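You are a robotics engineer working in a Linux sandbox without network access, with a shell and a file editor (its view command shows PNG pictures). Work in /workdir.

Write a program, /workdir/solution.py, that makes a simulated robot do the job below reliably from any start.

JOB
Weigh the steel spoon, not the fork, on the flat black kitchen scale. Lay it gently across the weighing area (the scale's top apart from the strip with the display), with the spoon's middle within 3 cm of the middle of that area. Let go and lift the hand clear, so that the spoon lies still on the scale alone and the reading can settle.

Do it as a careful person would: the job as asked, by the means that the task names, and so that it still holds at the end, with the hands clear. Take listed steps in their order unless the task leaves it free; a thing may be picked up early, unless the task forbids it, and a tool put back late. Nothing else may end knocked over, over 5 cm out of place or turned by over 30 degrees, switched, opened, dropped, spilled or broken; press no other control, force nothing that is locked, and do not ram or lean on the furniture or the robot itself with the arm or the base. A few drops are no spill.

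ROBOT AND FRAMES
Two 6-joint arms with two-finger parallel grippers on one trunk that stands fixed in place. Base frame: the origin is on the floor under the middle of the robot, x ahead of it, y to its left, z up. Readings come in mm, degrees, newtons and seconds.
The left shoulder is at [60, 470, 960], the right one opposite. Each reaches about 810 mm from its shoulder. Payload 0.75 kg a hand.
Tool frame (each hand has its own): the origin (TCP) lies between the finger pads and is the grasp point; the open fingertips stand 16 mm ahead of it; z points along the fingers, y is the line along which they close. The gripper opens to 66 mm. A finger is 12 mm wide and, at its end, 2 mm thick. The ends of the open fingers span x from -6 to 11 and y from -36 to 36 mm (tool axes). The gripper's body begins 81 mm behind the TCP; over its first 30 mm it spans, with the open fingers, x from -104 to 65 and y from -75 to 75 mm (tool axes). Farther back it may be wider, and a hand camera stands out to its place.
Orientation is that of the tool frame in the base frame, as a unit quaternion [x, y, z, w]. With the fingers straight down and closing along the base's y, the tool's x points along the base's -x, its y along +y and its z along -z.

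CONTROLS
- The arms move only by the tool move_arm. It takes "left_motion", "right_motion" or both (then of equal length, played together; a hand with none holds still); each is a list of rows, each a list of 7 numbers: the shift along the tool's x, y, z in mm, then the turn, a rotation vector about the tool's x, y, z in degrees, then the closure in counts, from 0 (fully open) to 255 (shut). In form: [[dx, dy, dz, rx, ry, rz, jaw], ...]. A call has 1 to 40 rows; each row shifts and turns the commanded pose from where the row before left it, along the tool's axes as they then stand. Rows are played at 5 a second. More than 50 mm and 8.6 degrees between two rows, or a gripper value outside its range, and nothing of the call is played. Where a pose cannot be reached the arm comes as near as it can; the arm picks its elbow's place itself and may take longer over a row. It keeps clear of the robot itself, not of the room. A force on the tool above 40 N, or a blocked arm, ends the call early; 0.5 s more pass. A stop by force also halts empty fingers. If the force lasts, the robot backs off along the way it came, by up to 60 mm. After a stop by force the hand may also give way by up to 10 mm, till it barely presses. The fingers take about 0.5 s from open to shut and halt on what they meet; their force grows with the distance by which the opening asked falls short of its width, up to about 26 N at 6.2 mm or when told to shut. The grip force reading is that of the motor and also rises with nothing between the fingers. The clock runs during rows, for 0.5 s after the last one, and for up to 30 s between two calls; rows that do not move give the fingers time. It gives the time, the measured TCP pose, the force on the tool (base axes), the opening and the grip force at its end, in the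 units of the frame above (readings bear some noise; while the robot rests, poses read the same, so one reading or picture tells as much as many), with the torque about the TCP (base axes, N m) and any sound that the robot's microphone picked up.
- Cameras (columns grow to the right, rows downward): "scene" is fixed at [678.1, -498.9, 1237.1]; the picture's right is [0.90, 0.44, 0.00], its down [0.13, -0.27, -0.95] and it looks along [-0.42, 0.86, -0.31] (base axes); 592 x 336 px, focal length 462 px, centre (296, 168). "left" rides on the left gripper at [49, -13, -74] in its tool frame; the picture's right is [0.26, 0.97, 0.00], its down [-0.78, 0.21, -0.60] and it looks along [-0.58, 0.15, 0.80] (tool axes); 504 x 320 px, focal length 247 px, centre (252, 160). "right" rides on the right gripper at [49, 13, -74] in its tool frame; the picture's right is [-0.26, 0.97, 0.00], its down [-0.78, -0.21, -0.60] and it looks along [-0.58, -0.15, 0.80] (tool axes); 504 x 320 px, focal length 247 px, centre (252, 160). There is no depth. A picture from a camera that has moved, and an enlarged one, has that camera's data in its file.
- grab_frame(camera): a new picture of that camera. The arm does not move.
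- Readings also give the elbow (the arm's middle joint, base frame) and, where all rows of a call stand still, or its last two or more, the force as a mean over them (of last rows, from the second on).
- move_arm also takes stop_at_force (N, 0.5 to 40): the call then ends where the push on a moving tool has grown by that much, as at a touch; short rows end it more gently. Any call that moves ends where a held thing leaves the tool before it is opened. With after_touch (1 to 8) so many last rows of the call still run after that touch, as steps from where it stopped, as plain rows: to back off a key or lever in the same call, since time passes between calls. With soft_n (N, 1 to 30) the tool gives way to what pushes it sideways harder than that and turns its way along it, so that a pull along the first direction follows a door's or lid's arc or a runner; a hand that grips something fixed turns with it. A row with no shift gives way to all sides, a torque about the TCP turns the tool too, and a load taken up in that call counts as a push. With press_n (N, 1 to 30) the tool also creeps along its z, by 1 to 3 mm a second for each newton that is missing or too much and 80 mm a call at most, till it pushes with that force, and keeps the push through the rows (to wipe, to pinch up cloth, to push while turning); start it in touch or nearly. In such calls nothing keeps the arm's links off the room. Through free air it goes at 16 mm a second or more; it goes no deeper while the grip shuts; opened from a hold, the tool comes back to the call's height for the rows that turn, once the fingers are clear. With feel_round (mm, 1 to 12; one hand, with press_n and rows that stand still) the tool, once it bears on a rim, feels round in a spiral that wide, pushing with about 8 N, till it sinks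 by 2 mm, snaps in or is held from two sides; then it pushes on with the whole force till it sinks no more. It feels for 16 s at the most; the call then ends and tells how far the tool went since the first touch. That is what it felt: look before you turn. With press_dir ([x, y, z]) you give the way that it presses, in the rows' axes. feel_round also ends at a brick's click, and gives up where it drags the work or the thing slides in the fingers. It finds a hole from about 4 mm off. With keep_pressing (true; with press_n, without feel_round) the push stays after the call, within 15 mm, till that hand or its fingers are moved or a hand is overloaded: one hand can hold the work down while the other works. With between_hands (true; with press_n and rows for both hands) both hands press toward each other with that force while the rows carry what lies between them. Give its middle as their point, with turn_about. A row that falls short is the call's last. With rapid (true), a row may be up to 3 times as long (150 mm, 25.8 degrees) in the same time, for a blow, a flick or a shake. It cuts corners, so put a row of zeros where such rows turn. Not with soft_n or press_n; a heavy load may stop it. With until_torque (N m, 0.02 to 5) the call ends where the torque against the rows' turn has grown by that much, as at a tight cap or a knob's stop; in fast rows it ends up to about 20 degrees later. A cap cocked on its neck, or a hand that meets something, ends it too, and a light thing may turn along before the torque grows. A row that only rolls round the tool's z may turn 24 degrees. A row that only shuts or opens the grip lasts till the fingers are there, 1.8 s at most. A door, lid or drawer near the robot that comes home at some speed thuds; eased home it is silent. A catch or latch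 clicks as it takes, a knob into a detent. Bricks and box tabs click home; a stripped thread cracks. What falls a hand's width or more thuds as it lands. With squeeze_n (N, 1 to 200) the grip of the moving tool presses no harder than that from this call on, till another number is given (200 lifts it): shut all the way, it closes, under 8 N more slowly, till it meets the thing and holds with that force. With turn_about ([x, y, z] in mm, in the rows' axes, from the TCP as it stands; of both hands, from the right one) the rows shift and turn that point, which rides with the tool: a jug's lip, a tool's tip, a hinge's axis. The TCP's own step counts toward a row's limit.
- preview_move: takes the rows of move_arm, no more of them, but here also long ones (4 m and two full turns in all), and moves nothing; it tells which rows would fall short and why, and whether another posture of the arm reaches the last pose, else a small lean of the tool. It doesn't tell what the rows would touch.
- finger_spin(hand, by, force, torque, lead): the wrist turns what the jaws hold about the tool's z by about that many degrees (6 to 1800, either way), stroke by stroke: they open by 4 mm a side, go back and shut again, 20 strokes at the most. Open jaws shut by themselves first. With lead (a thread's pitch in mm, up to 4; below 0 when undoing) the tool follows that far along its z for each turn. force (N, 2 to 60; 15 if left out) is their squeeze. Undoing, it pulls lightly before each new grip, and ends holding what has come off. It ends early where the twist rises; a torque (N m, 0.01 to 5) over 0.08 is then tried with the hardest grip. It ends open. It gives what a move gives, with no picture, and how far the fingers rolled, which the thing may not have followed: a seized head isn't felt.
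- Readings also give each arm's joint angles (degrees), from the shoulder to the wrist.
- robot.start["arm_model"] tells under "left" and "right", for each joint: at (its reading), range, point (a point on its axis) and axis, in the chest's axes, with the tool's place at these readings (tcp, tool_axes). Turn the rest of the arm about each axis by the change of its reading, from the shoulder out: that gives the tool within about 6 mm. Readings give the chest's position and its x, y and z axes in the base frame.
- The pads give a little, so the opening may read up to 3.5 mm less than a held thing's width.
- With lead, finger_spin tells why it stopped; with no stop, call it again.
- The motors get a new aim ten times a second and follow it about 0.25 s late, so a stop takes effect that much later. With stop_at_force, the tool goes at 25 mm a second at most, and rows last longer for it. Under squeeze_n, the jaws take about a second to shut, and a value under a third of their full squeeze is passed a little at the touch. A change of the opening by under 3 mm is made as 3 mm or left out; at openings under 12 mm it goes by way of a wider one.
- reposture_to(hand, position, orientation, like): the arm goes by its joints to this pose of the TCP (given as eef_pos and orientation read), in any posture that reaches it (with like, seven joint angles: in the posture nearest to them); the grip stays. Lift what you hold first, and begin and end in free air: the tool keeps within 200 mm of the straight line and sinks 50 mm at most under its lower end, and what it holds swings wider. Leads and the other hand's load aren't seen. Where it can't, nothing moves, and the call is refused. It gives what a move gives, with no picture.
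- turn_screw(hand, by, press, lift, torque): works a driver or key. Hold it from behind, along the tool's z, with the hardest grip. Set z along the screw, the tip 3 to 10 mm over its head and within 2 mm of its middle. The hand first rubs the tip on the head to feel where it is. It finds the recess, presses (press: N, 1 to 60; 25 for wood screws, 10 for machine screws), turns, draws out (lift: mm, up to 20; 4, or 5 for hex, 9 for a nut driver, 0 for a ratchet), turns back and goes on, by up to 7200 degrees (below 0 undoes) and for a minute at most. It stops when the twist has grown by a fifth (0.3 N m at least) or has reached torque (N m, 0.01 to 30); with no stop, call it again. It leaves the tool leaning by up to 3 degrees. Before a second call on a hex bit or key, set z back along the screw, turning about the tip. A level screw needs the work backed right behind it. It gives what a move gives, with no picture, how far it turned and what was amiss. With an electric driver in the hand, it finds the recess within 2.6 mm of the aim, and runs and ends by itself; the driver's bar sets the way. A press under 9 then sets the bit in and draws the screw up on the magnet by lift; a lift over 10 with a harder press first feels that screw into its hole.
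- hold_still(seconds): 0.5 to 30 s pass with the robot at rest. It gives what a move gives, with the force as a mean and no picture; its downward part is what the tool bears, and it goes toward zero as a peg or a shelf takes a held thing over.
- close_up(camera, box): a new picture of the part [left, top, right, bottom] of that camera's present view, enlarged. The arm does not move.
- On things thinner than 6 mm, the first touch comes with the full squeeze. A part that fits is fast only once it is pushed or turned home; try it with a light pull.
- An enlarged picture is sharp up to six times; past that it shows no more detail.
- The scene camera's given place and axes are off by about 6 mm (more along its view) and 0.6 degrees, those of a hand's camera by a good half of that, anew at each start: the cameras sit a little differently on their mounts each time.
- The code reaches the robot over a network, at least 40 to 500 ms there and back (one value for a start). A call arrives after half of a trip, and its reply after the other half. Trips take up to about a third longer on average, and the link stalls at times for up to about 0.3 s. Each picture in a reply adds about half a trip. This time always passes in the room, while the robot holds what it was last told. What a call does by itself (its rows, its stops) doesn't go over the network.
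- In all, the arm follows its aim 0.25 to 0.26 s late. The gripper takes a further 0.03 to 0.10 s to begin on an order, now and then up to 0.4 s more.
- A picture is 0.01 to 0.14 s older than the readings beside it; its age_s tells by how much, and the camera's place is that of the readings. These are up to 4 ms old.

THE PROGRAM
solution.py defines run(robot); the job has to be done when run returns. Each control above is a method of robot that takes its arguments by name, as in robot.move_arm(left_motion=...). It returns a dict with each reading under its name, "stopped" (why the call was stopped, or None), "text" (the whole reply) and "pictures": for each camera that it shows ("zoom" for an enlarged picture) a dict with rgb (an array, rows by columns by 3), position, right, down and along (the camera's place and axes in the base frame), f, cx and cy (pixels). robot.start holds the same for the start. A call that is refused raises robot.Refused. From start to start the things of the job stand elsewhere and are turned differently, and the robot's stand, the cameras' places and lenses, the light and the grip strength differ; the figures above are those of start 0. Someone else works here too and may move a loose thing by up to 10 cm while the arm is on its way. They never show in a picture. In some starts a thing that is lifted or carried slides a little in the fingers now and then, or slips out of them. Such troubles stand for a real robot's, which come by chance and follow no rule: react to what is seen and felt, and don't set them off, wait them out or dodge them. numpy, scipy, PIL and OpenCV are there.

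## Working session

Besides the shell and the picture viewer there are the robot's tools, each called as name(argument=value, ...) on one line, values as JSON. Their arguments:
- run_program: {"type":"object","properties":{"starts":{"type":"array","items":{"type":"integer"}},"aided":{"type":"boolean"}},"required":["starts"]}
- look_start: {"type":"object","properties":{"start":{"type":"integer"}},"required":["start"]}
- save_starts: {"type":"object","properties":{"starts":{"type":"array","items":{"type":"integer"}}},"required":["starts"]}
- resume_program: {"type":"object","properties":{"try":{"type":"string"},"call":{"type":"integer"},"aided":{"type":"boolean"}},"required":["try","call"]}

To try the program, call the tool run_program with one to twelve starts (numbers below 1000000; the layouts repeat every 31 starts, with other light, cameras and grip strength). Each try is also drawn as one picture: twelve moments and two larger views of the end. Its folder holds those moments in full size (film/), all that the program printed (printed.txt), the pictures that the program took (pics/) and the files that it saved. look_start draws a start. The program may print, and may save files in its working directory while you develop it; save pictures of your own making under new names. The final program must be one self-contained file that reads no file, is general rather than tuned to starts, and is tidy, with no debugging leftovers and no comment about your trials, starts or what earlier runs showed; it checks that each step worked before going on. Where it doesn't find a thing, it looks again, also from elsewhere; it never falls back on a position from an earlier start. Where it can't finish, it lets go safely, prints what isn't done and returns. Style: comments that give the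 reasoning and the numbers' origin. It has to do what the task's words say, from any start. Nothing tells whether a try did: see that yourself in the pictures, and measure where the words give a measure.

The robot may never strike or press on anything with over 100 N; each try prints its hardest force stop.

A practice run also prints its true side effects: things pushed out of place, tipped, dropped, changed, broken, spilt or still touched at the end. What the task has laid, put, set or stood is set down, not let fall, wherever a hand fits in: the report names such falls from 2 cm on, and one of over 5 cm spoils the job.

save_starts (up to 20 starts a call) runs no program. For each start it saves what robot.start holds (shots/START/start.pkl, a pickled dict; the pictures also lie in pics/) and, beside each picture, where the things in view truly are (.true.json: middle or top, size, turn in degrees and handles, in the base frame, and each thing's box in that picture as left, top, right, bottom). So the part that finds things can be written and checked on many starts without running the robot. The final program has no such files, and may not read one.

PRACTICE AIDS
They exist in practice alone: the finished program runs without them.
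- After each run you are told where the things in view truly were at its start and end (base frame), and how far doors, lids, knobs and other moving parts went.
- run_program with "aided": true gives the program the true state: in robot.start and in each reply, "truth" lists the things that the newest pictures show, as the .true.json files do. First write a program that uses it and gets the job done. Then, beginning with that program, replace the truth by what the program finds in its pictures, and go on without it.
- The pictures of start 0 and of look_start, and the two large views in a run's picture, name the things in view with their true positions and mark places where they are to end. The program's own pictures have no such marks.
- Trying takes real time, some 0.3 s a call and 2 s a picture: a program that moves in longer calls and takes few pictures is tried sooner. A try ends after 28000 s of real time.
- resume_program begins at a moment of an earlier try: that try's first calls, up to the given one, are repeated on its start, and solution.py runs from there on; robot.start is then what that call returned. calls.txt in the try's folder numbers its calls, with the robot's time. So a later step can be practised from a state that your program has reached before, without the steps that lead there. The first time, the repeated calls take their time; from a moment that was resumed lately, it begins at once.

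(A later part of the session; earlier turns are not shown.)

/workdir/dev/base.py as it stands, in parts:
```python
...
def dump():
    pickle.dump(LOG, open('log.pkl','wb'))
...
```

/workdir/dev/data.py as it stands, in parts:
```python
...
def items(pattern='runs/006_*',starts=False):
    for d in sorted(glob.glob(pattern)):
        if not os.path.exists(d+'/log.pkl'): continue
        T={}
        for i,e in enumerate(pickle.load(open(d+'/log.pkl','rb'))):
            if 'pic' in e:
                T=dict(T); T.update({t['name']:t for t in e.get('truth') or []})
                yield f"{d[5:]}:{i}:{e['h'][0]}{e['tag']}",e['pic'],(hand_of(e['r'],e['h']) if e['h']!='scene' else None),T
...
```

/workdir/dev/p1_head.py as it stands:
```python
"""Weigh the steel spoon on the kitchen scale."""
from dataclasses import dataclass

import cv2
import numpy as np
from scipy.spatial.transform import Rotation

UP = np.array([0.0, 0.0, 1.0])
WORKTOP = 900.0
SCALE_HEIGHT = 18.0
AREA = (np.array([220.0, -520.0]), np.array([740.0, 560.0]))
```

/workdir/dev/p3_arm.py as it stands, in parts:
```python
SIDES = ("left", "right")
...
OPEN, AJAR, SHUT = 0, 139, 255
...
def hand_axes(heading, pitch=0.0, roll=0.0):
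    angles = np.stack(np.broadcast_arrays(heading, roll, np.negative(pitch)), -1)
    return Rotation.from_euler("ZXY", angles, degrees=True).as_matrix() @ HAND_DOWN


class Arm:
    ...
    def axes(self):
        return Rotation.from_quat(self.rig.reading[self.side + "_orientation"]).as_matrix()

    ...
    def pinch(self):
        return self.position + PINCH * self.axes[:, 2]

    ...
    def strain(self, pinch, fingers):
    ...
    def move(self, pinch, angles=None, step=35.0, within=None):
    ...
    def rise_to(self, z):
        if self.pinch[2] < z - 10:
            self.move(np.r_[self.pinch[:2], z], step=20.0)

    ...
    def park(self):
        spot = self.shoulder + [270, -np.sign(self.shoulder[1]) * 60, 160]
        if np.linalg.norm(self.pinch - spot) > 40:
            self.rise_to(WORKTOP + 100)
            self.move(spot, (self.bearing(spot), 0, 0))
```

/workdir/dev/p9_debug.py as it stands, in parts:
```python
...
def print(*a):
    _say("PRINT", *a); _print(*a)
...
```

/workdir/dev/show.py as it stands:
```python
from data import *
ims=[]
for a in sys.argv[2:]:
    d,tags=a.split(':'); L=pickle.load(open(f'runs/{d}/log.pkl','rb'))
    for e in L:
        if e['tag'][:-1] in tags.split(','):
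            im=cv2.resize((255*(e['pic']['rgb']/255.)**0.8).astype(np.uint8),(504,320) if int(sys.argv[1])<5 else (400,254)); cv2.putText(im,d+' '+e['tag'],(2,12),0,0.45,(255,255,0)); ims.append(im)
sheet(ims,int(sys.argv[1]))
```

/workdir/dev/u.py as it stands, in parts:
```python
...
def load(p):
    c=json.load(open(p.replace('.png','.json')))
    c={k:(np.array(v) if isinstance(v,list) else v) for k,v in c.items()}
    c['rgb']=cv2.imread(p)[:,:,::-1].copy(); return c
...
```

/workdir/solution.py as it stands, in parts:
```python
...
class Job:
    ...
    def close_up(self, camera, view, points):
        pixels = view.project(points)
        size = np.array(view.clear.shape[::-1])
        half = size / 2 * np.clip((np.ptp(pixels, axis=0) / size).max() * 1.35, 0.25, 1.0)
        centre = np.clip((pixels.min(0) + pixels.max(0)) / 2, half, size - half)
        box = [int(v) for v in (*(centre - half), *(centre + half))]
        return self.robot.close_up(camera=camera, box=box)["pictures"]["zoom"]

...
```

```bash
cd /workdir; grep -v "^  #" runs/007_start21/trace.txt | cut -c1-300; ls runs/007_start21 runs/007_start21/film; nproc
```

```text
search display f=768 [<[ 607.4 -189.6  917.2] yaw 21.4 tilt [0.  0.1] sl -0.6 sup [ 67 100 100  70] seen [100 100 100 100] d 0.35>]
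search display f=247 []
search display f=247 []
search display f=247 []
search display f=247 []
search display f=247 []
search display f=247 []
search display f=247 [<[423.4  99.  917.8] yaw 0.1 tilt [-0.9 -0.4] sl 0.1 sup [100 100 100 100] seen [100 100 100 100] d 0.60>]
search display f=831 [<[429.7 100.6 916.1] yaw -0.0 tilt [-0.7  0.6] sl -0.1 sup [100 100 100 100] seen [100 100 100 100] d 1.97>]
search spoon f=770 []
search spoon f=247 []
search spoon f=247 []
search spoon f=247 []
search spoon f=247 []
search spoon f=247 []
search spoon f=247 []
search spoon f=247 []
search spoon f=247 []
search spoon f=247 []
search spoon f=247 []
PRINT Setback: the spoon was not found
search display f=247 [<[428.5  97.4 918.1] yaw -0.3 tilt [-0.1 -0.3] sl 0.1 sup [100 100 100 100] seen [100 100 100 100] d 0.63>]
search display f=987 [<[432.1  99.3 916.4] yaw 0.1 tilt [0.  0.5] sl -0.1 sup [100 100 100 100] seen [100 100 100 100] d 2.46>]
search spoon f=770 []
search spoon f=247 [<[ 450.9 -104.5  898.9] yaw -89.6 tilt [-0.1  0.4] sl -0.0 sup [100  95 100 100] seen [100 100   8   4] d 1.16>]
search spoon f=247 [<[ 453.3 -105.4  896.7] yaw -89.6 tilt [0.2 1.6] sl -0.4 sup [ 88  86 100  76] seen [100 100 100 100] d 0.78>]
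search spoon f=407 [<[ 452.4 -106.1  893.6] yaw -89.4 tilt [0.8 1.1] sl -0.5 sup [ 95 100 100  92] seen [100 100 100 100] d 1.28>]
search fork f=407 []
search fork f=770 [<[ 595.  -117.1  899.1] yaw -90.3 tilt [-0.1 -0.3] sl -0.0 sup [100 100 100 100] seen [100 100 100 100] d 0.31>]
search fork f=247 [<[ 606.5 -124.9  900.7] yaw -89.6 tilt [ 1.  -0.5] sl -0.3 sup [100 100  95  95] seen [100 100 100 100] d 0.67>]
search fork f=580 [<[ 612.8 -123.8  900.1] yaw -89.3 tilt [1.3 1.4] sl -0.2 sup [100 100  90 100] seen [100 100 100 100] d 1.54>]
search spoon f=580 []
NOTE plan pinch [ 527.1 -215.9 1037.5] ang [63.9 11.3 -0.6] open 66.1 plan=<right flip 180.0 p 0.0 r 0.0 spot [ 423.1 -122.   903.6] h 91> spoon=<[ 452.4 -106.1  893.6] yaw -89.4 tilt [0.8 1.1] sl -0.5 sup [ 95 100 100  92] seen [100 100 100 100] d 1.28> scale=<[432.1  99.3 916.4] yaw 0.1 tilt [0.  
search spoon f=247 [<[ 453.1 -108.7  893.3] yaw -89.6 tilt [1.  2.1] sl -0.1 sup [100  97 100 100] seen [100 100  40  24] d 1.61>]
search spoon f=247 [<[ 451.7 -108.7  893.1] yaw -89.6 tilt [1.1 2. ] sl -0.1 sup [100  97 100 100] seen [100 100  44  32] d 1.74>]
NOTE touch pinch [ 454.7 -118.   909.4] ang [90.2  0.5 -0.8] open 30.1 touch=[ 454.7 -118.   909.4] want=[ 451.8 -118.7  903.1] spoon=<[ 451.7 -108.7  893.1] yaw -89.6 tilt [1.1 2. ] sl -0.1 sup [100  97 100 100] seen [100 100  44  32] d 1.74>
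NOTE shut pinch [ 453.7 -118.8  909.9] ang [90.2  0.4 -0.6] open 10.1
NOTE lifted pinch [ 455.4 -118.1  948.1] ang [90.   0.2 -0.1] open 10.1
NOTE down pinch [ 422.3 -122.5  917.8] ang [90.8 -0.1  0.1] open 10.1 touched=True spot=[ 423.1 -122.   909.4]
search display f=247 [<[429.9  95.  918.7] yaw 0.4 tilt [ 0.6 -0.1] sl 0.0 sup [100 100 100 100] seen [100 100 100 100] d 0.64>]
search display f=857 [<[432.3  97.9 917.5] yaw 0.2 tilt [0.3 0.5] sl -0.1 sup [100 100 100 100] seen [100 100 100 100] d 2.17>]
search spoon f=247 [<[ 423.7 -108.8  895.9] yaw -89.1 tilt [0.1 0.5] sl -0.3 sup [100  97 100  96] seen [100 100 100 100] d 0.84>]
search spoon f=420 [<[ 424.8 -110.3  893.5] yaw -88.8 tilt [0.8 0.7] sl -0.4 sup [100 100 100 100] seen [100 100 100 100] d 1.42>]
search fork f=420 []
NOTE plan pinch [ 388.4 -172.  1056.9] ang [74.   1.6 -0. ] open 66.1 plan=<left flip 0.0 p 35.0 r 12.0 spot None h -90> spoon=<[ 424.8 -110.3  893.5] yaw -88.8 tilt [0.8 0.7] sl -0.4 sup [100 100 100 100] seen [100 100 100 100] d 1.42> scale=<[432.3  97.9 917.5] yaw 0.2 tilt [0.3 0.5] sl -0.1 sup [
search spoon f=247 [<[ 425.6 -117.   903.4] yaw -88.4 tilt [-0.3 -0.8] sl 0.2 sup [100 100 100 100] seen [ 48  46 100 100] d 1.69>]
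search spoon f=247 [<[ 425.9 -115.1  904.6] yaw -88.4 tilt [-0.6  1.3] sl 0.2 sup [100 100 100  75] seen [ 41  41 100  16] d 2.00>]
NOTE touch pinch [ 424.8 -127.3  916.7] ang [-88.5  35.2  11.8] open 30.1 touch=[ 424.8 -127.3  916.7] want=[ 426.1 -125.1  914.6] spoon=<[ 425.9 -115.1  904.6] yaw -88.4 tilt [-0.6  1.3] sl 0.2 sup [100 100 100  75] seen [ 41  41 100  16] d 2.00>
NOTE shut pinch [ 425.8 -126.7  921.8] ang [-88.5  35.1  12. ] open 9.4
NOTE lifted pinch [ 425.3 -126.   957. ] ang [-88.6  35.1  12. ] open 9.4
PRINT Setback: the left arm was stopped: stopped in row 6 (left hand): the held thing left the tool; the commanded pose is now the measured one
search display f=247 [<[438.  113.3 926.7] yaw -3.0 tilt [ 1.  -2.4] sl 0.5 sup [100 100 100 100] seen [100 100 100 100] d 0.88>]
search display f=540 [<[438.9 110.3 925.2] yaw -3.1 tilt [ 1.7 -2.2] sl -0.0 sup [100 100 100 100] seen [100 100 100 100] d 1.89>]
search spoon f=247 [<[436.9 -61.7 903.8] yaw -93.2 tilt [-0.1 -1.8] sl -0.4 sup [ 90  90 100 100] seen [100 100 100 100] d 0.75>]
search spoon f=405 [<[438.  -64.9 901.9] yaw -93.2 tilt [ 0.1 -1.6] sl 0.1 sup [ 93  93 100 100] seen [100 100 100 100] d 1.22>]
search fork f=405 []
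NOTE plan pinch [ 401.7   28.1 1019.1] ang [-87.9  19.6   1. ] open 66.1 plan=<left flip 0.0 p 35.0 r 4.0 spot None h -93> spoon=<[438.  -64.9 901.9] yaw -93.2 tilt [ 0.1 -1.6] sl 0.1 sup [ 93  93 100 100] seen [100 100 100 100] d 1.22> scale=<[438.9 110.3 925.2] yaw -3.1 tilt [ 1.7 -2.2] sl -0.0 su
search spoon f=247 [<[436.1 -67.5 902.6] yaw -93.2 tilt [ 0.2 -1. ] sl 0.0 sup [100 100 100 100] seen [ 32  30 100 100] d 2.14>]
search spoon f=247 [<[436.5 -68.4 901.2] yaw -93.3 tilt [ 0.  -0.8] sl 0.1 sup [100 100 100  70] seen [ 51  48 100  40] d 1.78>]
search spoon f=247 [<[436.4 -68.5 901.3] yaw -93.2 tilt [-0.1 -0.4] sl 0.1 sup [100 100 100  83] seen [ 44  44 100  24] d 1.95>]
NOTE touch pinch [437.1 -78.2 913.7] ang [-92.6  35.6   4.3] open 30.1 touch=[437.1 -78.2 913.7] want=[435.8 -78.4 911.3] spoon=<[436.4 -68.5 901.3] yaw -93.2 tilt [-0.1 -0.4] sl 0.1 sup [100 100 100  83] seen [ 44  44 100  24] d 1.95>
NOTE shut pinch [435.1 -77.1 913.9] ang [-92.9  35.1   3.9] open 10.5
NOTE lifted pinch [435.5 -78.8 955.7] ang [-93.2  35.5   4.1] open 10.5
search display f=247 [<[440.5 111.4 921.3] yaw -3.6 tilt [ 1.4 -0.7] sl -0.0 sup [100 100 100 100] seen [ 92 100 100  20] d 1.12>]
NOTE over pinch [543.3  98.  974.5] ang [-93.4  35.4   5.2] open 10.5 scale=<[440.5 111.4 921.3] yaw -3.6 tilt [ 1.4 -0.7] sl -0.0 sup [100 100 100 100] seen [ 92 100 100  20] d 1.12> top=931.7239225676414
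NOTE down pinch [544.1  93.2 930. ] ang [-93.5  35.5   4.2] open 10.5 touched=True spot=[543.7  94.9 931.7]
search display f=247 [<[437.2 115.1 931.6] yaw -2.8 tilt [ 1.4 -2.1] sl 0.0 sup [100 100 100 100] seen [100 100 100 100] d 0.88>]
search display f=622 []
search display f=247 [<[433.9 115.6 925.8] yaw -3.6 tilt [ 0.8 -3.5] sl 0.8 sup [100 100 100 100] seen [100 100 100 100] d 0.82>]
search display f=686 [<[436.7 112.  923.4] yaw -3.0 tilt [ 1.4 -2.8] sl -0.1 sup [100 100 100 100] seen [100 100 100 100] d 2.20>]
search spoon f=247 []
search spoon f=770 []
search spoon f=247 [<[544.1 106.6 905. ] yaw -94.8 tilt [-1.1 -4.5] sl 0.0 sup [100 100 100 100] seen [81 79 56 52] d 0.84>]
search spoon f=247 [<[547.9 107.7 911.1] yaw -94.5 tilt [-1.4 -3.6] sl -1.0 sup [ 97 100 100 100] seen [100 100 100 100] d 0.66>]
search spoon f=505 [<[550.4 106.1 915.9] yaw -94.1 tilt [-0.3 -2.3] sl -0.9 sup [ 97 100 100 100] seen [100 100 100 100] d 1.33>]
search fork f=505 []
NOTE plan pinch [ 504.1  221.3 1046.2] ang [-82.8  11.2   0.7] open 66.1 plan=<left flip 0.0 p 35.0 r 4.0 spot None h -93> spoon=<[550.4 106.1 915.9] yaw -94.1 tilt [-0.3 -2.3] sl -0.9 sup [ 97 100 100 100] seen [100 100 100 100] d 1.33> scale=<[436.7 112.  923.4] yaw -3.0 tilt [ 1.4 -2.8] sl -0.1 s
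search spoon f=247 [<[548.6 102.3 919.3] yaw -94.0 tilt [ 0.3 -0.7] sl -0.4 sup [100 100 100 100] seen [ 39  37 100 100] d 1.92>]
search spoon f=247 [<[549.  102.  918.6] yaw -94.2 tilt [0.4 0. ] sl -0.0 sup [100 100 100  80] seen [ 44  41 100  20] d 1.96>]
NOTE touch pinch [549.2  90.4 930.1] ang [-93.8  36.2   4.4] open 30.4 touch=[549.2  90.4 930.1] want=[548.3  92.  928.6] spoon=<[549.  102.  918.6] yaw -94.2 tilt [0.4 0. ] sl -0.0 sup [100 100 100  80] seen [ 44  41 100  20] d 1.96>
NOTE shut pinch [547.   89.9 929.5] ang [-94.2  35.8   4.2] open 10.5
NOTE lifted pinch [548.5  89.8 968.3] ang [-94.3  35.5   3.9] open 10.5
search display f=247 []
search display f=768 []
PRINT Setback: the scale is no longer where it was
search display f=247 [<[436.9 115.5 927.6] yaw -3.2 tilt [ 0.7 -2.8] sl 0.6 sup [100 100 100 100] seen [100 100 100 100] d 0.80>]
search display f=598 []
search display f=247 [<[437.  115.3 928.3] yaw -3.2 tilt [ 0.9 -2.7] sl 0.6 sup [100 100 100 100] seen [100 100 100 100] d 0.79>]
search display f=607 []
search display f=768 [<[ 611.  -198.4  918.9] yaw 22.7 tilt [0.2 0.1] sl -0.5 sup [ 75  92 100  70] seen [100 100 100 100] d 0.35>]
search display f=247 []
search display f=247 [<[432.2  97.3 925.2] yaw -4.3 tilt [1.6 0.1] sl 0.0 sup [100 100 100 100] seen [100 100 100 100] d 0.39>]
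search display f=247 [<[429.2 110.1 919.4] yaw -4.2 tilt [ 0.6 -0.6] sl 0.1 sup [100 100 100 100] seen [100 100 100 100] d 0.59>]
search display f=875 [<[432.6 113.4 917.8] yaw -4.1 tilt [0.4 0.3] sl -0.2 sup [100 100 100 100] seen [100 100 100 100] d 2.04>]
search spoon f=247 []
search spoon f=770 []
search spoon f=247 []
search spoon f=247 []
search spoon f=247 []
search spoon f=247 []
search spoon f=247 []
search spoon f=247 [<[508.4 149.5 901.1] yaw -93.4 tilt [ 0.3 -2.3] sl 0.1 sup [ 97 100  76  92] seen [100 100 100 100] d 0.48>]
search spoon f=823 []
search spoon f=247 [<[517.2 149.3 906.1] yaw -94.2 tilt [ 0.9 -1.6] sl 0.7 sup [ 58 100  64  92] seen [100 100 100 100] d 0.42>]
search spoon f=987 [<[518.4 148.5 909.5] yaw -94.3 tilt [ 0.6 -0.5] sl 0.7 sup [ 97 100  84 100] seen [100 100 100 100] d 1.64>]
search fork f=987 []
NOTE plan pinch [ 420.6   -6.6 1011.4] ang [69.4 24.7 -0.1] open 66.1 plan=<left flip 0.0 p 25.0 r 4.0 spot None h -94> spoon=<[518.4 148.5 909.5] yaw -94.3 tilt [ 0.6 -0.5] sl 0.7 sup [ 97 100  84 100] seen [100 100 100 100] d 1.64> scale=<[432.6 113.4 917.8] yaw -4.1 tilt [0.4 0.3] sl -0.2 sup [10
search spoon f=247 [<[519.6 140.9 919. ] yaw -93.6 tilt [-0.2 -0.9] sl 0.1 sup [100 100 100 100] seen [ 46  46 100 100] d 1.79>]
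search spoon f=247 [<[519.6 140.  918.1] yaw -93.6 tilt [-0.4 -0.5] sl 0.2 sup [100 100 100  90] seen [ 46  44 100  40] d 1.97>]
NOTE touch pinch [523.  127.1 930. ] ang [-93.3  26.    4.5] open 30.8 touch=[523.  127.1 930. ] want=[519.  130.  928.1] spoon=<[519.6 140.  918.1] yaw -93.6 tilt [-0.4 -0.5] sl 0.2 sup [100 100 100  90] seen [ 46  44 100  40] d 1.97>
NOTE shut pinch [523.2 126.2 929.7] ang [-93.3  26.1   4.6] open 10.1
NOTE lifted pinch [524.5 125.8 971.5] ang [-93.2  26.2   4.9] open 10.1
search display f=247 [<[440.6 109.1 919. ] yaw -3.1 tilt [0.7 0. ] sl 0.0 sup [100 100 100 100] seen [100  96  70 100] d 1.22>]
NOTE over pinch [540.6  94.4 969.4] ang [-93.4  25.7   5.4] open 10.1 scale=<[440.6 109.1 919. ] yaw -3.1 tilt [0.7 0. ] sl 0.0 sup [100 100 100 100] seen [100  96  70 100] d 1.22> top=930.0265506788954
NOTE down pinch [545.1  94.3 930.8] ang [-93.1  25.    4.3] open 10.1 touched=True spot=[543.9  93.5 930. ]
search display f=247 [<[438.7 115.2 928.5] yaw -3.3 tilt [ 1.  -1.7] sl 0.0 sup [100 100 100 100] seen [100 100 100 100] d 0.89>]
search display f=622 [<[439.2 110.9 926.1] yaw -2.9 tilt [ 1.8 -1.7] sl -0.0 sup [100 100 100 100] seen [100 100 100 100] d 2.20>]
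search spoon f=247 [<[546.1 109.8 925.7] yaw -92.9 tilt [ 1.8 -1.7] sl -0.9 sup [100 100  92  80] seen [100 100 100 100] d 0.65>]
search spoon f=598 [<[549.3 107.4 920.3] yaw -93.7 tilt [ 1.8 -1.7] sl 0.5 sup [100 100 100  96] seen [100 100 100 100] d 1.56>]
search fork f=598 []
PRINT Done: the spoon lies on the scale, 5 mm from the middle of the weighing area.
runs/007_start21:
calls.txt
film
film.png
log.pkl
pics
printed.txt
solution.py
trace.txt

runs/007_start21/film:
00_0s.png
01_19s.png
02_35s.png
03_77s.png
04_98s.png
05_123s.png
06_157s.png
07_197s.png
08_245s.png
09_319s.png
10_376s.png
11_456s.png
2
```

```bash
cd /workdir; python3 - <<'E'
import pickle
for d in ('007_start0','007_start21'):
    L=pickle.load(open(f'runs/{d}/log.pkl','rb')); print(d,' '.join(e['tag'] for e in L))
E
grep -n "search" runs/007_start21/trace.txt | head -5; head -75 runs/007_start21/trace.txt | cut -c1-110
```

```text
007_start0 1s 2z 5r 8l 9z 10s 11z 13l 14z 16l 19l 20z 22l 23z 25l 30l 39z 40l 43z 44l 46z 47l 54l 55s 56z 64l 65z 67l 68z 69s 70z 72l 74l 75z 77l 78s 79z 81l 83l 86r 89l 92r 94r 97l 98z 100l 102l 108z 109l 112z 113l 116z 117l 119l 120s 121z 146l 147z 149l 150z 152l 155l 162z 163l 166z 167l 171z 172l 174l 175s 176z 187l 188z 190l 191z 193l 194z 196l 201l 211z 212l 215z 216l 220z 221l 223l 224s 225z 251l 252z 254l 255z 257l 260l 266z 267l 270z 271l 275z 276l 278l 279s 280z
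007_start21 1s 2z 5r 7r 10l 13r 16l 19r 21r 22z 23s 24z 26r 29l 32r 35l 38r 40r 43l 46r 49l 52r 54r 55z 56s 57z 59r 61r 62z 63s 64z 66r 67z 69r 74r 83z 84r 87z 88r 91z 92r 101z 107r 108z 110r 111z 114l 116l 121z 122l 125z 126l 128z 129l 134l 135z 137l 138z 140l 145l 148l 157z 158l 161z 162l 164z 165l 170l 186z 192l 193z 195l 196z 198l 199s 200z 202l 204l 205z 207l 209l 220z 221l 224z 225l 228z 229l 231l 232s 233z 242l 243z 245l 246z 247s 248z 251r 253r 255r 256z 258r 259s 260z 262r 265l 268r 271l 274r 276r 277z 279r 280z 283l 285l 295z 296l 299z 300l 304z 305l 307l 321z 326l 327z 328z
1:search display f=768 [<[ 607.4 -189.6  917.2] yaw 21.4 tilt [0.  0.1] sl -0.6 sup [ 67 100 100  70] seen [100 100 100 100] d 0.35>]
4:search display f=247 []
6:search display f=247 []
9:search display f=247 []
12:search display f=247 []
search display f=768 [<[ 607.4 -189.6  917.2] yaw 21.4 tilt [0.  0.1] sl -0.6 sup [ 67 100 100  70] seen [100 
  #3 t=4.0 l rows=10 p=[332.6, 408.9, 1122.7] F=[12.5, -4.5, 6.6] o=66.1 g=0.2 
  #4 t=6.1 r rows=7 p=[445.6, -162.4, 1060.5] F=[-14.6, -13.3, -6.6] o=66.1 g=0.1 
search display f=247 []
  #6 t=9.4 r rows=8 p=[314.3, 4.8, 1040.4] F=[-8.3, -24.3, -8.9] o=66.1 g=0.0 
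search display f=247 []
  #8 t=13.8 r rows=14 p=[332.6, -408.4, 1117.6] F=[1.7, 0.5, -7.8] o=66.1 g=0.1 
  #9 t=16.0 l rows=7 p=[331.2, 213.6, 1065.8] F=[-10.6, 11.9, -7.1] o=66.1 g=0.0 
search display f=247 []
  #11 t=19.1 l rows=7 p=[334.8, 406.1, 1121.2] F=[10.1, -3.4, 2.6] o=66.1 g=0.1 
  #12 t=21.4 r rows=7 p=[355.4, -212.7, 1082.3] F=[-11.1, -11.1, -7.3] o=66.1 g=0.1 
search display f=247 []
  #14 t=24.6 r rows=7 p=[333.4, -406.7, 1121.1] F=[13.3, 4.6, 8.0] o=66.1 g=0.1 
  #15 t=26.0 l rows=3 p=[335.8, 430.1, 1061.7] F=[14.2, -2.3, 8.2] o=66.1 g=0.0 
search display f=247 []
  #17 t=28.2 l rows=3 p=[326.6, 411.1, 1125.3] F=[-4.2, 2.0, -9.9] o=66.1 g=0.2 
  #18 t=29.5 r rows=2 p=[337.7, -409.5, 1119.2] F=[3.3, 1.9, 7.1] o=66.1 g=0.0 
search display f=247 []
  #20 t=33.8 r rows=13 p=[300.4, -23.7, 1090.6] F=[-5.9, -20.3, -10.7] o=66.1 g=0.1 
search display f=247 [<[423.4  99.  917.8] yaw 0.1 tilt [-0.9 -0.4] sl 0.1 sup [100 100 100 100] seen [100 100
search display f=831 [<[429.7 100.6 916.1] yaw -0.0 tilt [-0.7  0.6] sl -0.1 sup [100 100 100 100] seen [100 1
search spoon f=770 []
  #25 t=38.5 r rows=3 p=[282.7, 2.7, 1052.6] F=[-6.2, -22.9, -9.3] o=66.1 g=0.1 
search spoon f=247 []
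  #27 t=43.5 r rows=14 p=[329.5, -409.7, 1115.1] F=[1.0, 1.5, -8.1] o=66.1 g=0.1 
  #28 t=45.9 l rows=8 p=[332.7, 211.8, 1044.9] F=[-10.9, 10.2, -7.3] o=66.1 g=0.1 
search spoon f=247 []
  #30 t=49.7 l rows=8 p=[333.9, 407.0, 1118.4] F=[0.6, -1.4, -9.0] o=66.1 g=0.0 
  #31 t=52.1 r rows=8 p=[358.9, -210.5, 1065.2] F=[-11.3, -10.2, -6.7] o=66.1 g=0.1 
search spoon f=247 []
  #33 t=56.0 r rows=8 p=[333.3, -405.7, 1118.8] F=[12.4, 4.6, 5.7] o=66.1 g=0.0 
  #34 t=57.6 l rows=4 p=[336.6, 429.1, 1048.4] F=[13.1, -2.6, 5.6] o=66.1 g=0.1 
search spoon f=247 []
  #36 t=60.6 l rows=4 p=[326.9, 410.9, 1124.0] F=[-4.7, 0.7, -9.9] o=66.1 g=0.1 
  #37 t=61.8 r rows=2 p=[338.0, -410.0, 1097.5] F=[9.1, 2.5, 7.9] o=66.1 g=0.0 
search spoon f=247 []
  #39 t=66.5 r rows=12 p=[403.2, -63.9, 1121.2] F=[-12.4, -18.7, -12.3] o=66.1 g=0.0 
search spoon f=247 []
  #41 t=71.1 r rows=12 p=[334.3, -406.6, 1121.4] F=[12.6, 4.6, 5.7] o=66.1 g=0.1 
  #42 t=73.5 l rows=8 p=[454.6, 218.4, 1119.6] F=[-16.0, 12.5, -12.0] o=66.1 g=0.0 
search spoon f=247 []
  #44 t=77.4 l rows=8 p=[335.1, 405.8, 1122.2] F=[12.7, -5.4, 7.7] o=66.1 g=0.0 
  #45 t=79.8 r rows=8 p=[464.0, -220.0, 1083.5] F=[-14.9, -11.0, -10.8] o=66.1 g=0.0 
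search spoon f=247 []
  #47 t=83.6 r rows=8 p=[335.8, -409.1, 1122.1] F=[13.7, 3.2, 8.0] o=66.1 g=0.0 
  #48 t=85.8 l rows=7 p=[489.8, 426.4, 1050.5] F=[-18.2, 0.9, -7.1] o=66.1 g=0.2 
search spoon f=247 []
  #50 t=89.4 l rows=7 p=[339.5, 409.8, 1122.1] F=[13.3, -1.3, 7.6] o=66.1 g=0.2 
  #51 t=91.6 r rows=7 p=[517.0, -409.2, 1063.4] F=[-20.5, -2.1, -9.4] o=66.1 g=0.0 
search spoon f=247 []
PRINT Setback: the spoon was not found
  #53 t=96.6 r rows=14 p=[347.5, -1.2, 1028.8] F=[-12.5, -20.9, -9.6] o=66.1 g=0.2 
search display f=247 [<[428.5  97.4 918.1] yaw -0.3 tilt [-0.1 -0.3] sl 0.1 sup [100 100 100 100] seen [100 10
search display f=987 [<[432.1  99.3 916.4] yaw 0.1 tilt [0.  0.5] sl -0.1 sup [100 100 100 100] seen [100 100 
search spoon f=770 []
  #58 t=102.2 r rows=7 p=[426.3, -130.5, 1045.1] F=[0.0, 1.2, -8.1] o=66.1 g=0.1 
search spoon f=247 [<[ 450.9 -104.5  898.9] yaw -89.6 tilt [-0.1  0.4] sl -0.0 sup [100  95 100 100] seen [100
  #60 t=105.2 r rows=4 p=[430.4, -197.1, 1052.4] F=[11.4, 8.0, 1.8] o=66.1 g=0.1 
search spoon f=247 [<[ 453.3 -105.4  896.7] yaw -89.6 tilt [0.2 1.6] sl -0.4 sup [ 88  86 100  76] seen [100 1
search spoon f=407 [<[ 452.4 -106.1  893.6] yaw -89.4 tilt [0.8 1.1] sl -0.5 sup [ 95 100 100  92] seen [100 1
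search fork f=407 []
search fork f=770 [<[ 595.  -117.1  899.1] yaw -90.3 tilt [-0.1 -0.3] sl -0.0 sup [100 100 100 100] seen [100 
  #65 t=110.8 r rows=5 p=[526.4, -217.1, 1044.4] F=[-0.8, -0.6, 2.1] o=66.1 g=0.0 
search fork f=247 [<[ 606.5 -124.9  900.7] yaw -89.6 tilt [ 1.  -0.5] sl -0.3 sup [100 100  95  95] seen [100 
search fork f=580 [<[ 612.8 -123.8  900.1] yaw -89.3 tilt [1.3 1.4] sl -0.2 sup [100 100  90 100] seen [100 10
search spoon f=580 []
NOTE plan pinch [ 527.1 -215.9 1037.5] ang [63.9 11.3 -0.6] open 66.1 plan=<right flip 180.0 p 0.0 r 0.0 spot 
  #68 t=115.6 r rows=8 p=[454.5, -117.3, 959.8] F=[-12.6, -11.4, -1.9] o=66.1 g=0.1 
search spoon f=247 [<[ 453.1 -108.7  893.3] yaw -89.6 tilt [1.  2.1] sl -0.1 sup [100  97 100 100] seen [100 1
  #70 t=117.5 r rows=3 p=[453.1, -117.4, 936.2] F=[6.6, 4.3, 5.5] o=30.1 g=0.0 
  #71 t=118.7 r rows=2 p=[452.5, -116.8, 935.9] F=[1.0, 2.0, 0.9] o=30.1 g=0.1 
  #72 t=119.9 r rows=2 p=[452.3, -119.3, 931.7] F=[10.4, 9.4, 2.5] o=30.1 g=0.0 
  #73 t=121.1 r rows=2 p=[452.1, -119.6, 931.9] F=[5.3, 5.0, -2.2] o=30.1 g=0.1 
search spoon f=247 [<[ 451.7 -108.7  893.1] yaw -89.6 tilt [1.1 2. ] sl -0.1 sup [100  97 100 100] seen [100 1
  #75 t=123.2 r rows=3 p=[454.2, -118.4, 925.9] F=[15.7, 13.4, 2.8] o=30.1 g=0.1 
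```

```bash
cd /workdir; python3 dev/show.py 4 007_start21:2,5,7,10,13,21,26,29,32,40,43,46
```

```text
(no output)
```

View /workdir/dev/m.png

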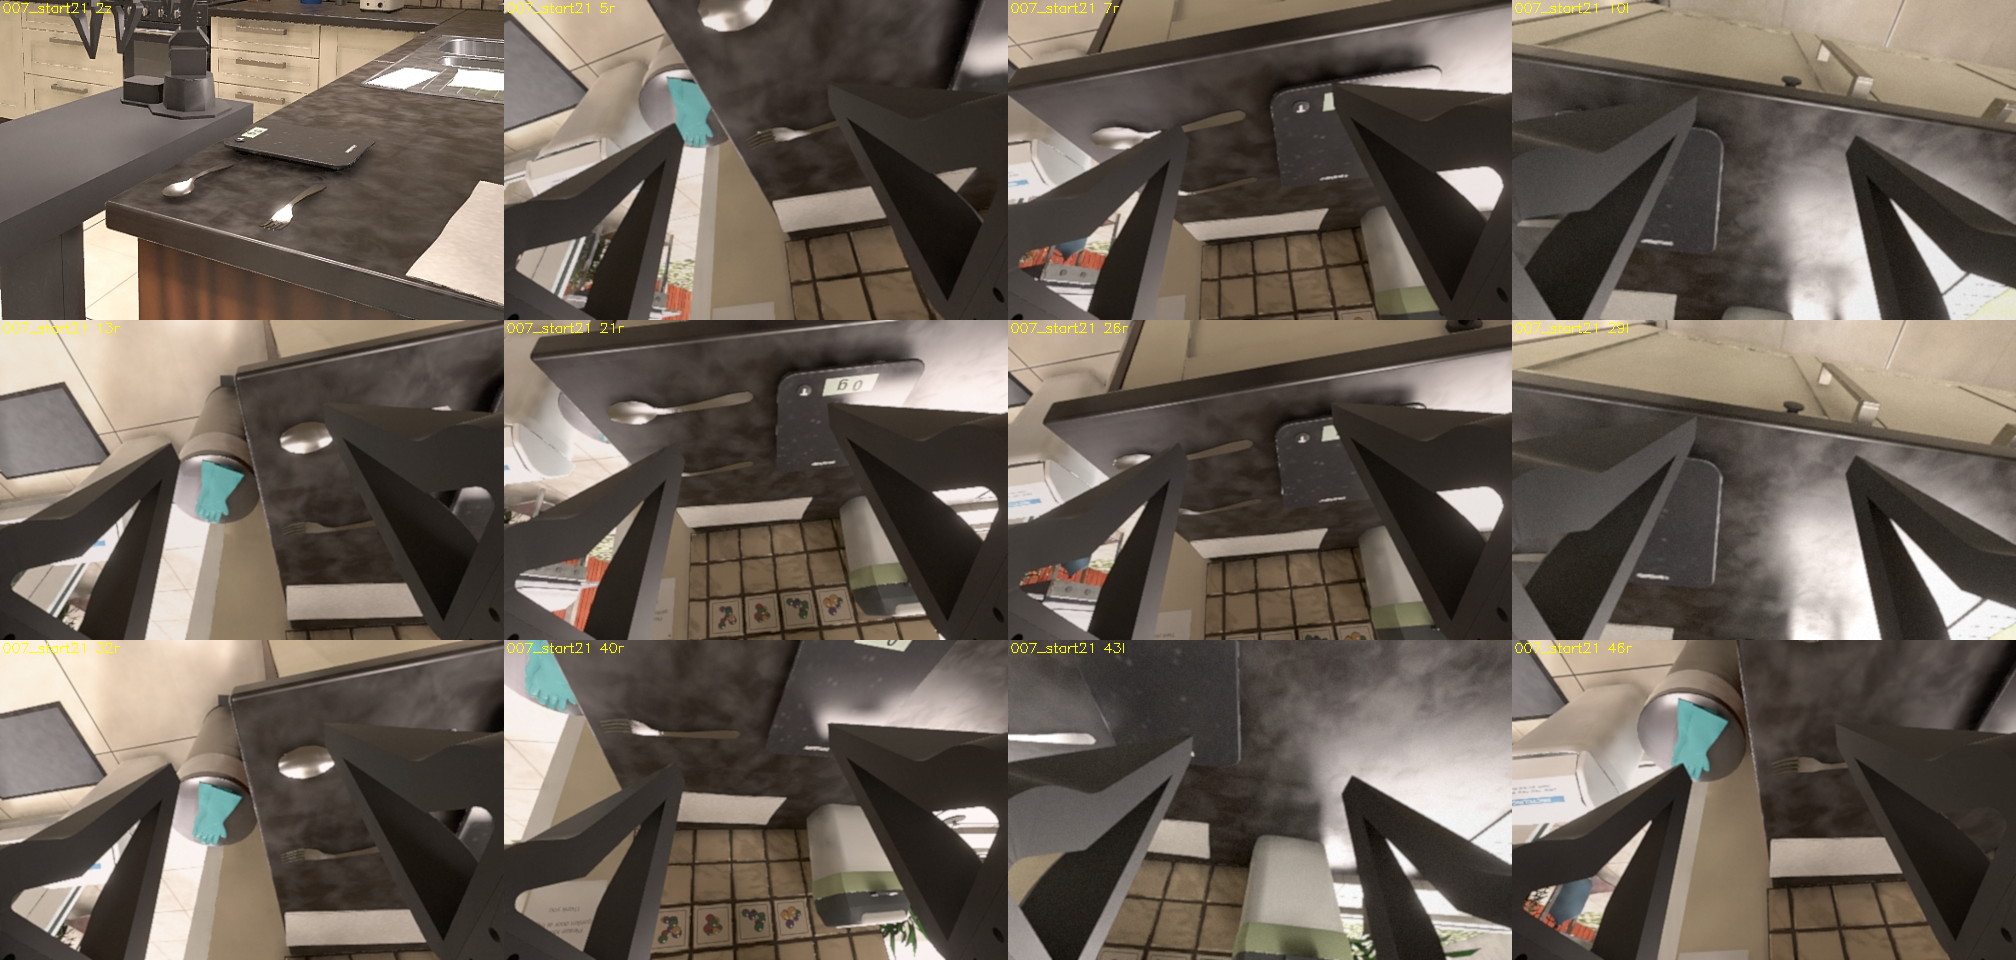

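```bash
cd /workdir; head -c 600 runs/007_start0/calls.txt; python3 - <<'E'
import pickle
r=pickle.load(open('shots/0/start.pkl','rb')); print(); print(r['arm_model']['left'])
E
cat > dev/x1.py <<'E'

import pickle
class Rig:
    def __init__(s, robot): s.robot=robot; s.reading=robot.start
class Spy:
    def __init__(s, robot): s._r=robot; s.start=robot.start; s.Refused=robot.Refused; s.log=[]
    def __getattr__(s,name):
        f=getattr(s._r,name)
        def call(**k):
            r=f(**k); s.log.append((name,k,{a:b for a,b in r.items() if a not in('pictures','truth')})); return r
        return call
def run(robot):
    spy=Spy(robot); rig=Rig(spy); L,R=[Arm(rig,s) for s in SIDES]; rng=np.random.default_rng(1)
    pics=[]
    try:
        R.park(); L.park()
        for i in range(4):
            for j in range(4):
                pics.append(robot.close_up(camera='scene',box=[148*j,84*i,148*j+148,84*i+84])['pictures']['zoom'])
        for arm,sg in ((L,1),(R,-1)):
            for base,ang in (((460,-60,1000),(-90,35,4)),((480,40,1000),(-90,20,4)),((500,280,1000),(-90,0,0))):
                base=np.array(base,float)*[1,sg,1]; ang=np.array(ang,float)*[sg,1,sg]
                arm.move(base,ang)
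                for k in range(14 if sg>0 else 5):
                    d=rng.normal(size=3)*rng.choice([3,8,20]); d[2]=np.clip(d[2],-25,25)
                    p=base+d
                    if np.isfinite(arm.strain(p,hand_axes(*ang)[:,2])): arm.move(p,ang,step=12.0)
            if sg>0:
                for base,ang in (((600,-40,925),(-60,35,0)),((400,480,925),(0,0,0))):
                    for n in (1,3):
                        if not np.isfinite(arm.strain(np.array(base,float),hand_axes(*ang)[:,2])): base=(530,10,925)
                        arm.jaw=AJAR
                        arm.move(np.r_[base[:2],990.],ang); arm.move(np.array(base,float)+[0,0,10],ang,step=8.0)
                        rig.reading=spy.move_arm(left_motion=[[0]*6+[AJAR]]*12,press_n=n,press_dir=[float(v) for v in arm.axes.T@-UP])
                        print(n,arm.pinch.round(1),rig.reading['left_ft_force'],rig.reading['t'],rig.reading['stopped'])
                        arm.rise_to(990)
            arm.park()
    finally:
        pickle.dump((robot.start['arm_model'],{a:b for a,b in robot.start.items() if a not in('pictures','truth')},spy.log,pics),open('x.pkl','wb'))
E
cat dev/p1_head.py dev/p2_vision.py dev/p3_arm.py dev/x1.py > solution.py; python3 - <<'E'
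import json,glob
for s in (0,1,2,3,4,5):
    T={}
    for c in ('scene','left','right'): T.update({t['name']:t for t in json.load(open(f'/workdir/shots/{s}/pics/000_{c}.true.json'))['things']})
    print(s,{k:(v.get('middle') or v.get('top')) for k,v in T.items()})
E
```

```text
1 0.1 s grab_frame
2 0.3 s close_up
3 2.5 s move_arm
4 4.2 s move_arm
5 4.4 s grab_frame
6 8.2 s move_arm
7 10.2 s move_arm
8 10.4 s grab_frame
9 10.9 s close_up
10 11.2 s grab_frame
11 11.4 s close_up
12 15.1 s move_arm
13 15.2 s grab_frame
14 16.3 s close_up
15 18.8 s move_arm
16 18.9 s grab_frame
17 20.3 s move_arm
18 23.0 s move_arm
19 23.1 s grab_frame
20 23.8 s close_up
21 26.0 s move_arm
22 26.1 s grab_frame
23 27.4 s close_up
24 30.5 s move_arm
25 30.6 s grab_frame
26 32.0 s move_arm
27 33.1 s move_arm
28 34.3 s move_arm
29 35.4 s move_arm
30 35.5 s grab_frame
31 37.3 s move_arm
32 38.
{'at': [36.96, -6.64, 0.0, 80.39, -0.02, 106.66, 36.95], 'range': [[-175.0, 175.0], [-104.0, 70.0], [0.0, 0.0], [2.0, 178.0], [-175.0, 175.0], [-105.0, 126.0], [-175.0, 175.0]], 'point': [[60.0, 470.0, -48.0], [60.0, 470.0, 0.0], [60.0, 470.0, 0.0], [79.5, 455.3, 304.9], [233.0, 339.8, 360.8], [309.7, 282.1, 388.8], [309.1, 282.6, 284.1]], 'axis': [[0.0, 0.0, -1.0], [0.6013, 0.799, 0.0], [0.0, 0.0, 0.0], [0.6013, 0.799, 0.0], [-0.7671, 0.5773, -0.2798], [0.6012, 0.7991, 0.0003], [0.0056, -0.0047, 1.0]], 'slides': [False, False, False, False, False, False, False], 'tcp': [308.6, 283.0, 189.1], 'tool_axes': [[-1.0, -0.0007, 0.0048], [-0.0006, 1.0, 0.0047], [-0.0048, 0.0047, -1.0]]}
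0 {'dessert spoon': None, 'kitchen scale pan': [488.0, 264.0, 918.0], 'kitchen scale tare button': None, 'kitchen scale': None, 'fork': None}
1 {'dessert spoon': None, 'kitchen scale pan': [488.0, 171.0, 918.0], 'kitchen scale tare button': None, 'kitchen scale': None, 'fork': None}
2 {'dessert spoon': None, 'kitchen scale pan': [538.0, 160.0, 918.0], 'kitchen scale tare button': None, 'kitchen scale': None, 'fork': None}
3 {'dessert spoon': None, 'kitchen scale pan': [488.0, 289.0, 918.0], 'kitchen scale tare button': None, 'kitchen scale': None, 'fork': None}
4 {'dessert spoon': None, 'kitchen scale pan': [533.0, 230.0, 918.0], 'kitchen scale tare button': None, 'kitchen scale': None, 'fork': None}
5 {'dessert spoon': None, 'kitchen scale pan': [448.0, 230.0, 918.0], 'kitchen scale tare button': None, 'kitchen scale': None, 'fork': None}
```

run_program(starts=[3,4,21], aided=true)

```text
start 3: the program ran to its end; ended at 151 s after 83 calls; force stops 0; side effects: none; picture: runs/008_start3/film.png
truly, at the start (base frame, mm): dessert spoon middle [389.0, 3.0, 906.0], turned -90.0 degrees; kitchen scale pan top [488.0, 289.0, 918.0], turned -90.0 degrees; kitchen scale tare button middle [384.0, 234.0, 919.0], slid to -0.0 (shut 0.0, open 2.0); kitchen scale middle [470.0, 289.0, 909.0], turned -90.0 degrees; fork middle [560.0, 69.0, 906.0], turned -90.0 degrees
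truly, at the end (base frame, mm): dessert spoon middle [389.0, 3.0, 906.0], turned -90.0 degrees; kitchen scale pan top [488.0, 289.0, 918.0], turned -90.0 degrees; kitchen scale tare button middle [384.0, 234.0, 919.0], slid to -0.0 (shut 0.0, open 2.0); kitchen scale middle [470.0, 289.0, 909.0], turned -90.0 degrees; cleaning cloth middle [471.0, 765.0, 906.0], its own corners [[443.0, 892.0, 904.0], [408.0, 656.0, 904.0], [411.0, 655.0, 906.0], [445.0, 889.0, 906.0]], 56% lying open
truly, parts that move: kitchen scale tare button slides from 0 (shut) to 2 (open) mm: -0 at the start, -0 to -0 on the way, -0 at the end; caddy lid turns from 0 (shut) to 75 (open) degrees: -0 at the start, -0 to -0 on the way, -0 at the end
1 [533.5   6.3 935.9] [2.9, -2.2, 6.6] 84.2 None
3 [533.    8.6 916.8] [13.6, -10.5, 7.8] 93.1 None
1 [400.7 481.4 943. ] [0.5, 1.3, 5.5] 105.3 None
3 [402.7 479.6 935.9] [1.4, 1.0, 6.6] 114.5 None

start 4: the program ran to its end; ended at 137 s after 83 calls; force stops 0; side effects: none; picture: runs/008_start4/film.png
truly, at the start (base frame, mm): dessert spoon middle [383.0, -2.0, 906.0], turned -90.0 degrees; kitchen scale pan top [533.0, 230.0, 918.0], turned -90.0 degrees; kitchen scale tare button middle [429.0, 175.0, 919.0], slid to -0.0 (shut 0.0, open 2.0); kitchen scale middle [515.0, 230.0, 909.0], turned -90.0 degrees; fork middle [605.0, 10.0, 906.0], turned -90.0 degrees
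truly, at the end (base frame, mm): dessert spoon middle [383.0, -2.0, 906.0], turned -90.0 degrees; kitchen scale pan top [533.0, 230.0, 918.0], turned -90.0 degrees; kitchen scale tare button middle [429.0, 175.0, 919.0], slid to -0.0 (shut 0.0, open 2.0); kitchen scale middle [515.0, 230.0, 909.0], turned -90.0 degrees; cleaning cloth middle [471.0, 765.0, 906.0], its own corners [[443.0, 892.0, 904.0], [408.0, 656.0, 904.0], [411.0, 655.0, 906.0], [445.0, 888.0, 906.0]], 56% lying open
truly, parts that move: kitchen scale tare button slides from 0 (shut) to 2 (open) mm: -0 at the start, -0 to -0 on the way, -0 at the end; caddy lid turns from 0 (shut) to 75 (open) degrees: -0 at the start, -0 to -0 on the way, -0 at the end
1 [532.7   6.3 934.4] [0.3, -2.1, 6.8] 75.0 None
3 [532.7   9.1 923. ] [8.6, -9.2, 3.0] 83.1 None
1 [398.4 480.8 941.5] [1.2, 0.0, 7.0] 94.8 None
3 [404.6 478.3 935.6] [0.8, -0.2, 6.8] 103.4 None

start 21: the program ran to its end; ended at 133 s after 83 calls; force stops 0; side effects: none; picture: runs/008_start21/film.png
truly, at the start (base frame, mm): dessert spoon middle [450.0, -110.0, 906.0], turned -90.0 degrees; kitchen scale pan top [538.0, 98.0, 918.0], turned -90.0 degrees; kitchen scale tare button middle [434.0, 43.0, 919.0], slid to -0.0 (shut 0.0, open 2.0); kitchen scale middle [520.0, 98.0, 909.0], turned -90.0 degrees; fork middle [610.0, -122.0, 906.0], turned -90.0 degrees
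truly, at the end (base frame, mm): dessert spoon middle [450.0, -110.0, 906.0], turned -90.0 degrees; kitchen scale pan top [538.0, 98.0, 918.0], turned -90.0 degrees; kitchen scale middle [520.0, 98.0, 909.0], turned -90.0 degrees; kitchen scale tare button middle [434.0, 43.0, 919.0], slid to -0.0 (shut 0.0, open 2.0); fork middle [610.0, -122.0, 906.0], turned -90.0 degrees
truly, parts that move: kitchen scale tare button slides from 0 (shut) to 2 (open) mm: -0 at the start, -0 to -0 on the way, -0 at the end; caddy lid turns from 0 (shut) to 75 (open) degrees: -0 at the start, -0 to -0 on the way, -0 at the end
1 [531.9   8.3 931.5] [10.0, -8.9, 6.8] 72.8 None
3 [531.9   7.3 931.6] [15.6, -13.8, 9.1] 81.2 None
1 [396.8 483.2 943. ] [1.6, 0.6, 8.2] 92.1 None
3 [404.5 480.4 935. ] [2.0, 0.5, 6.9] 100.5 None
```

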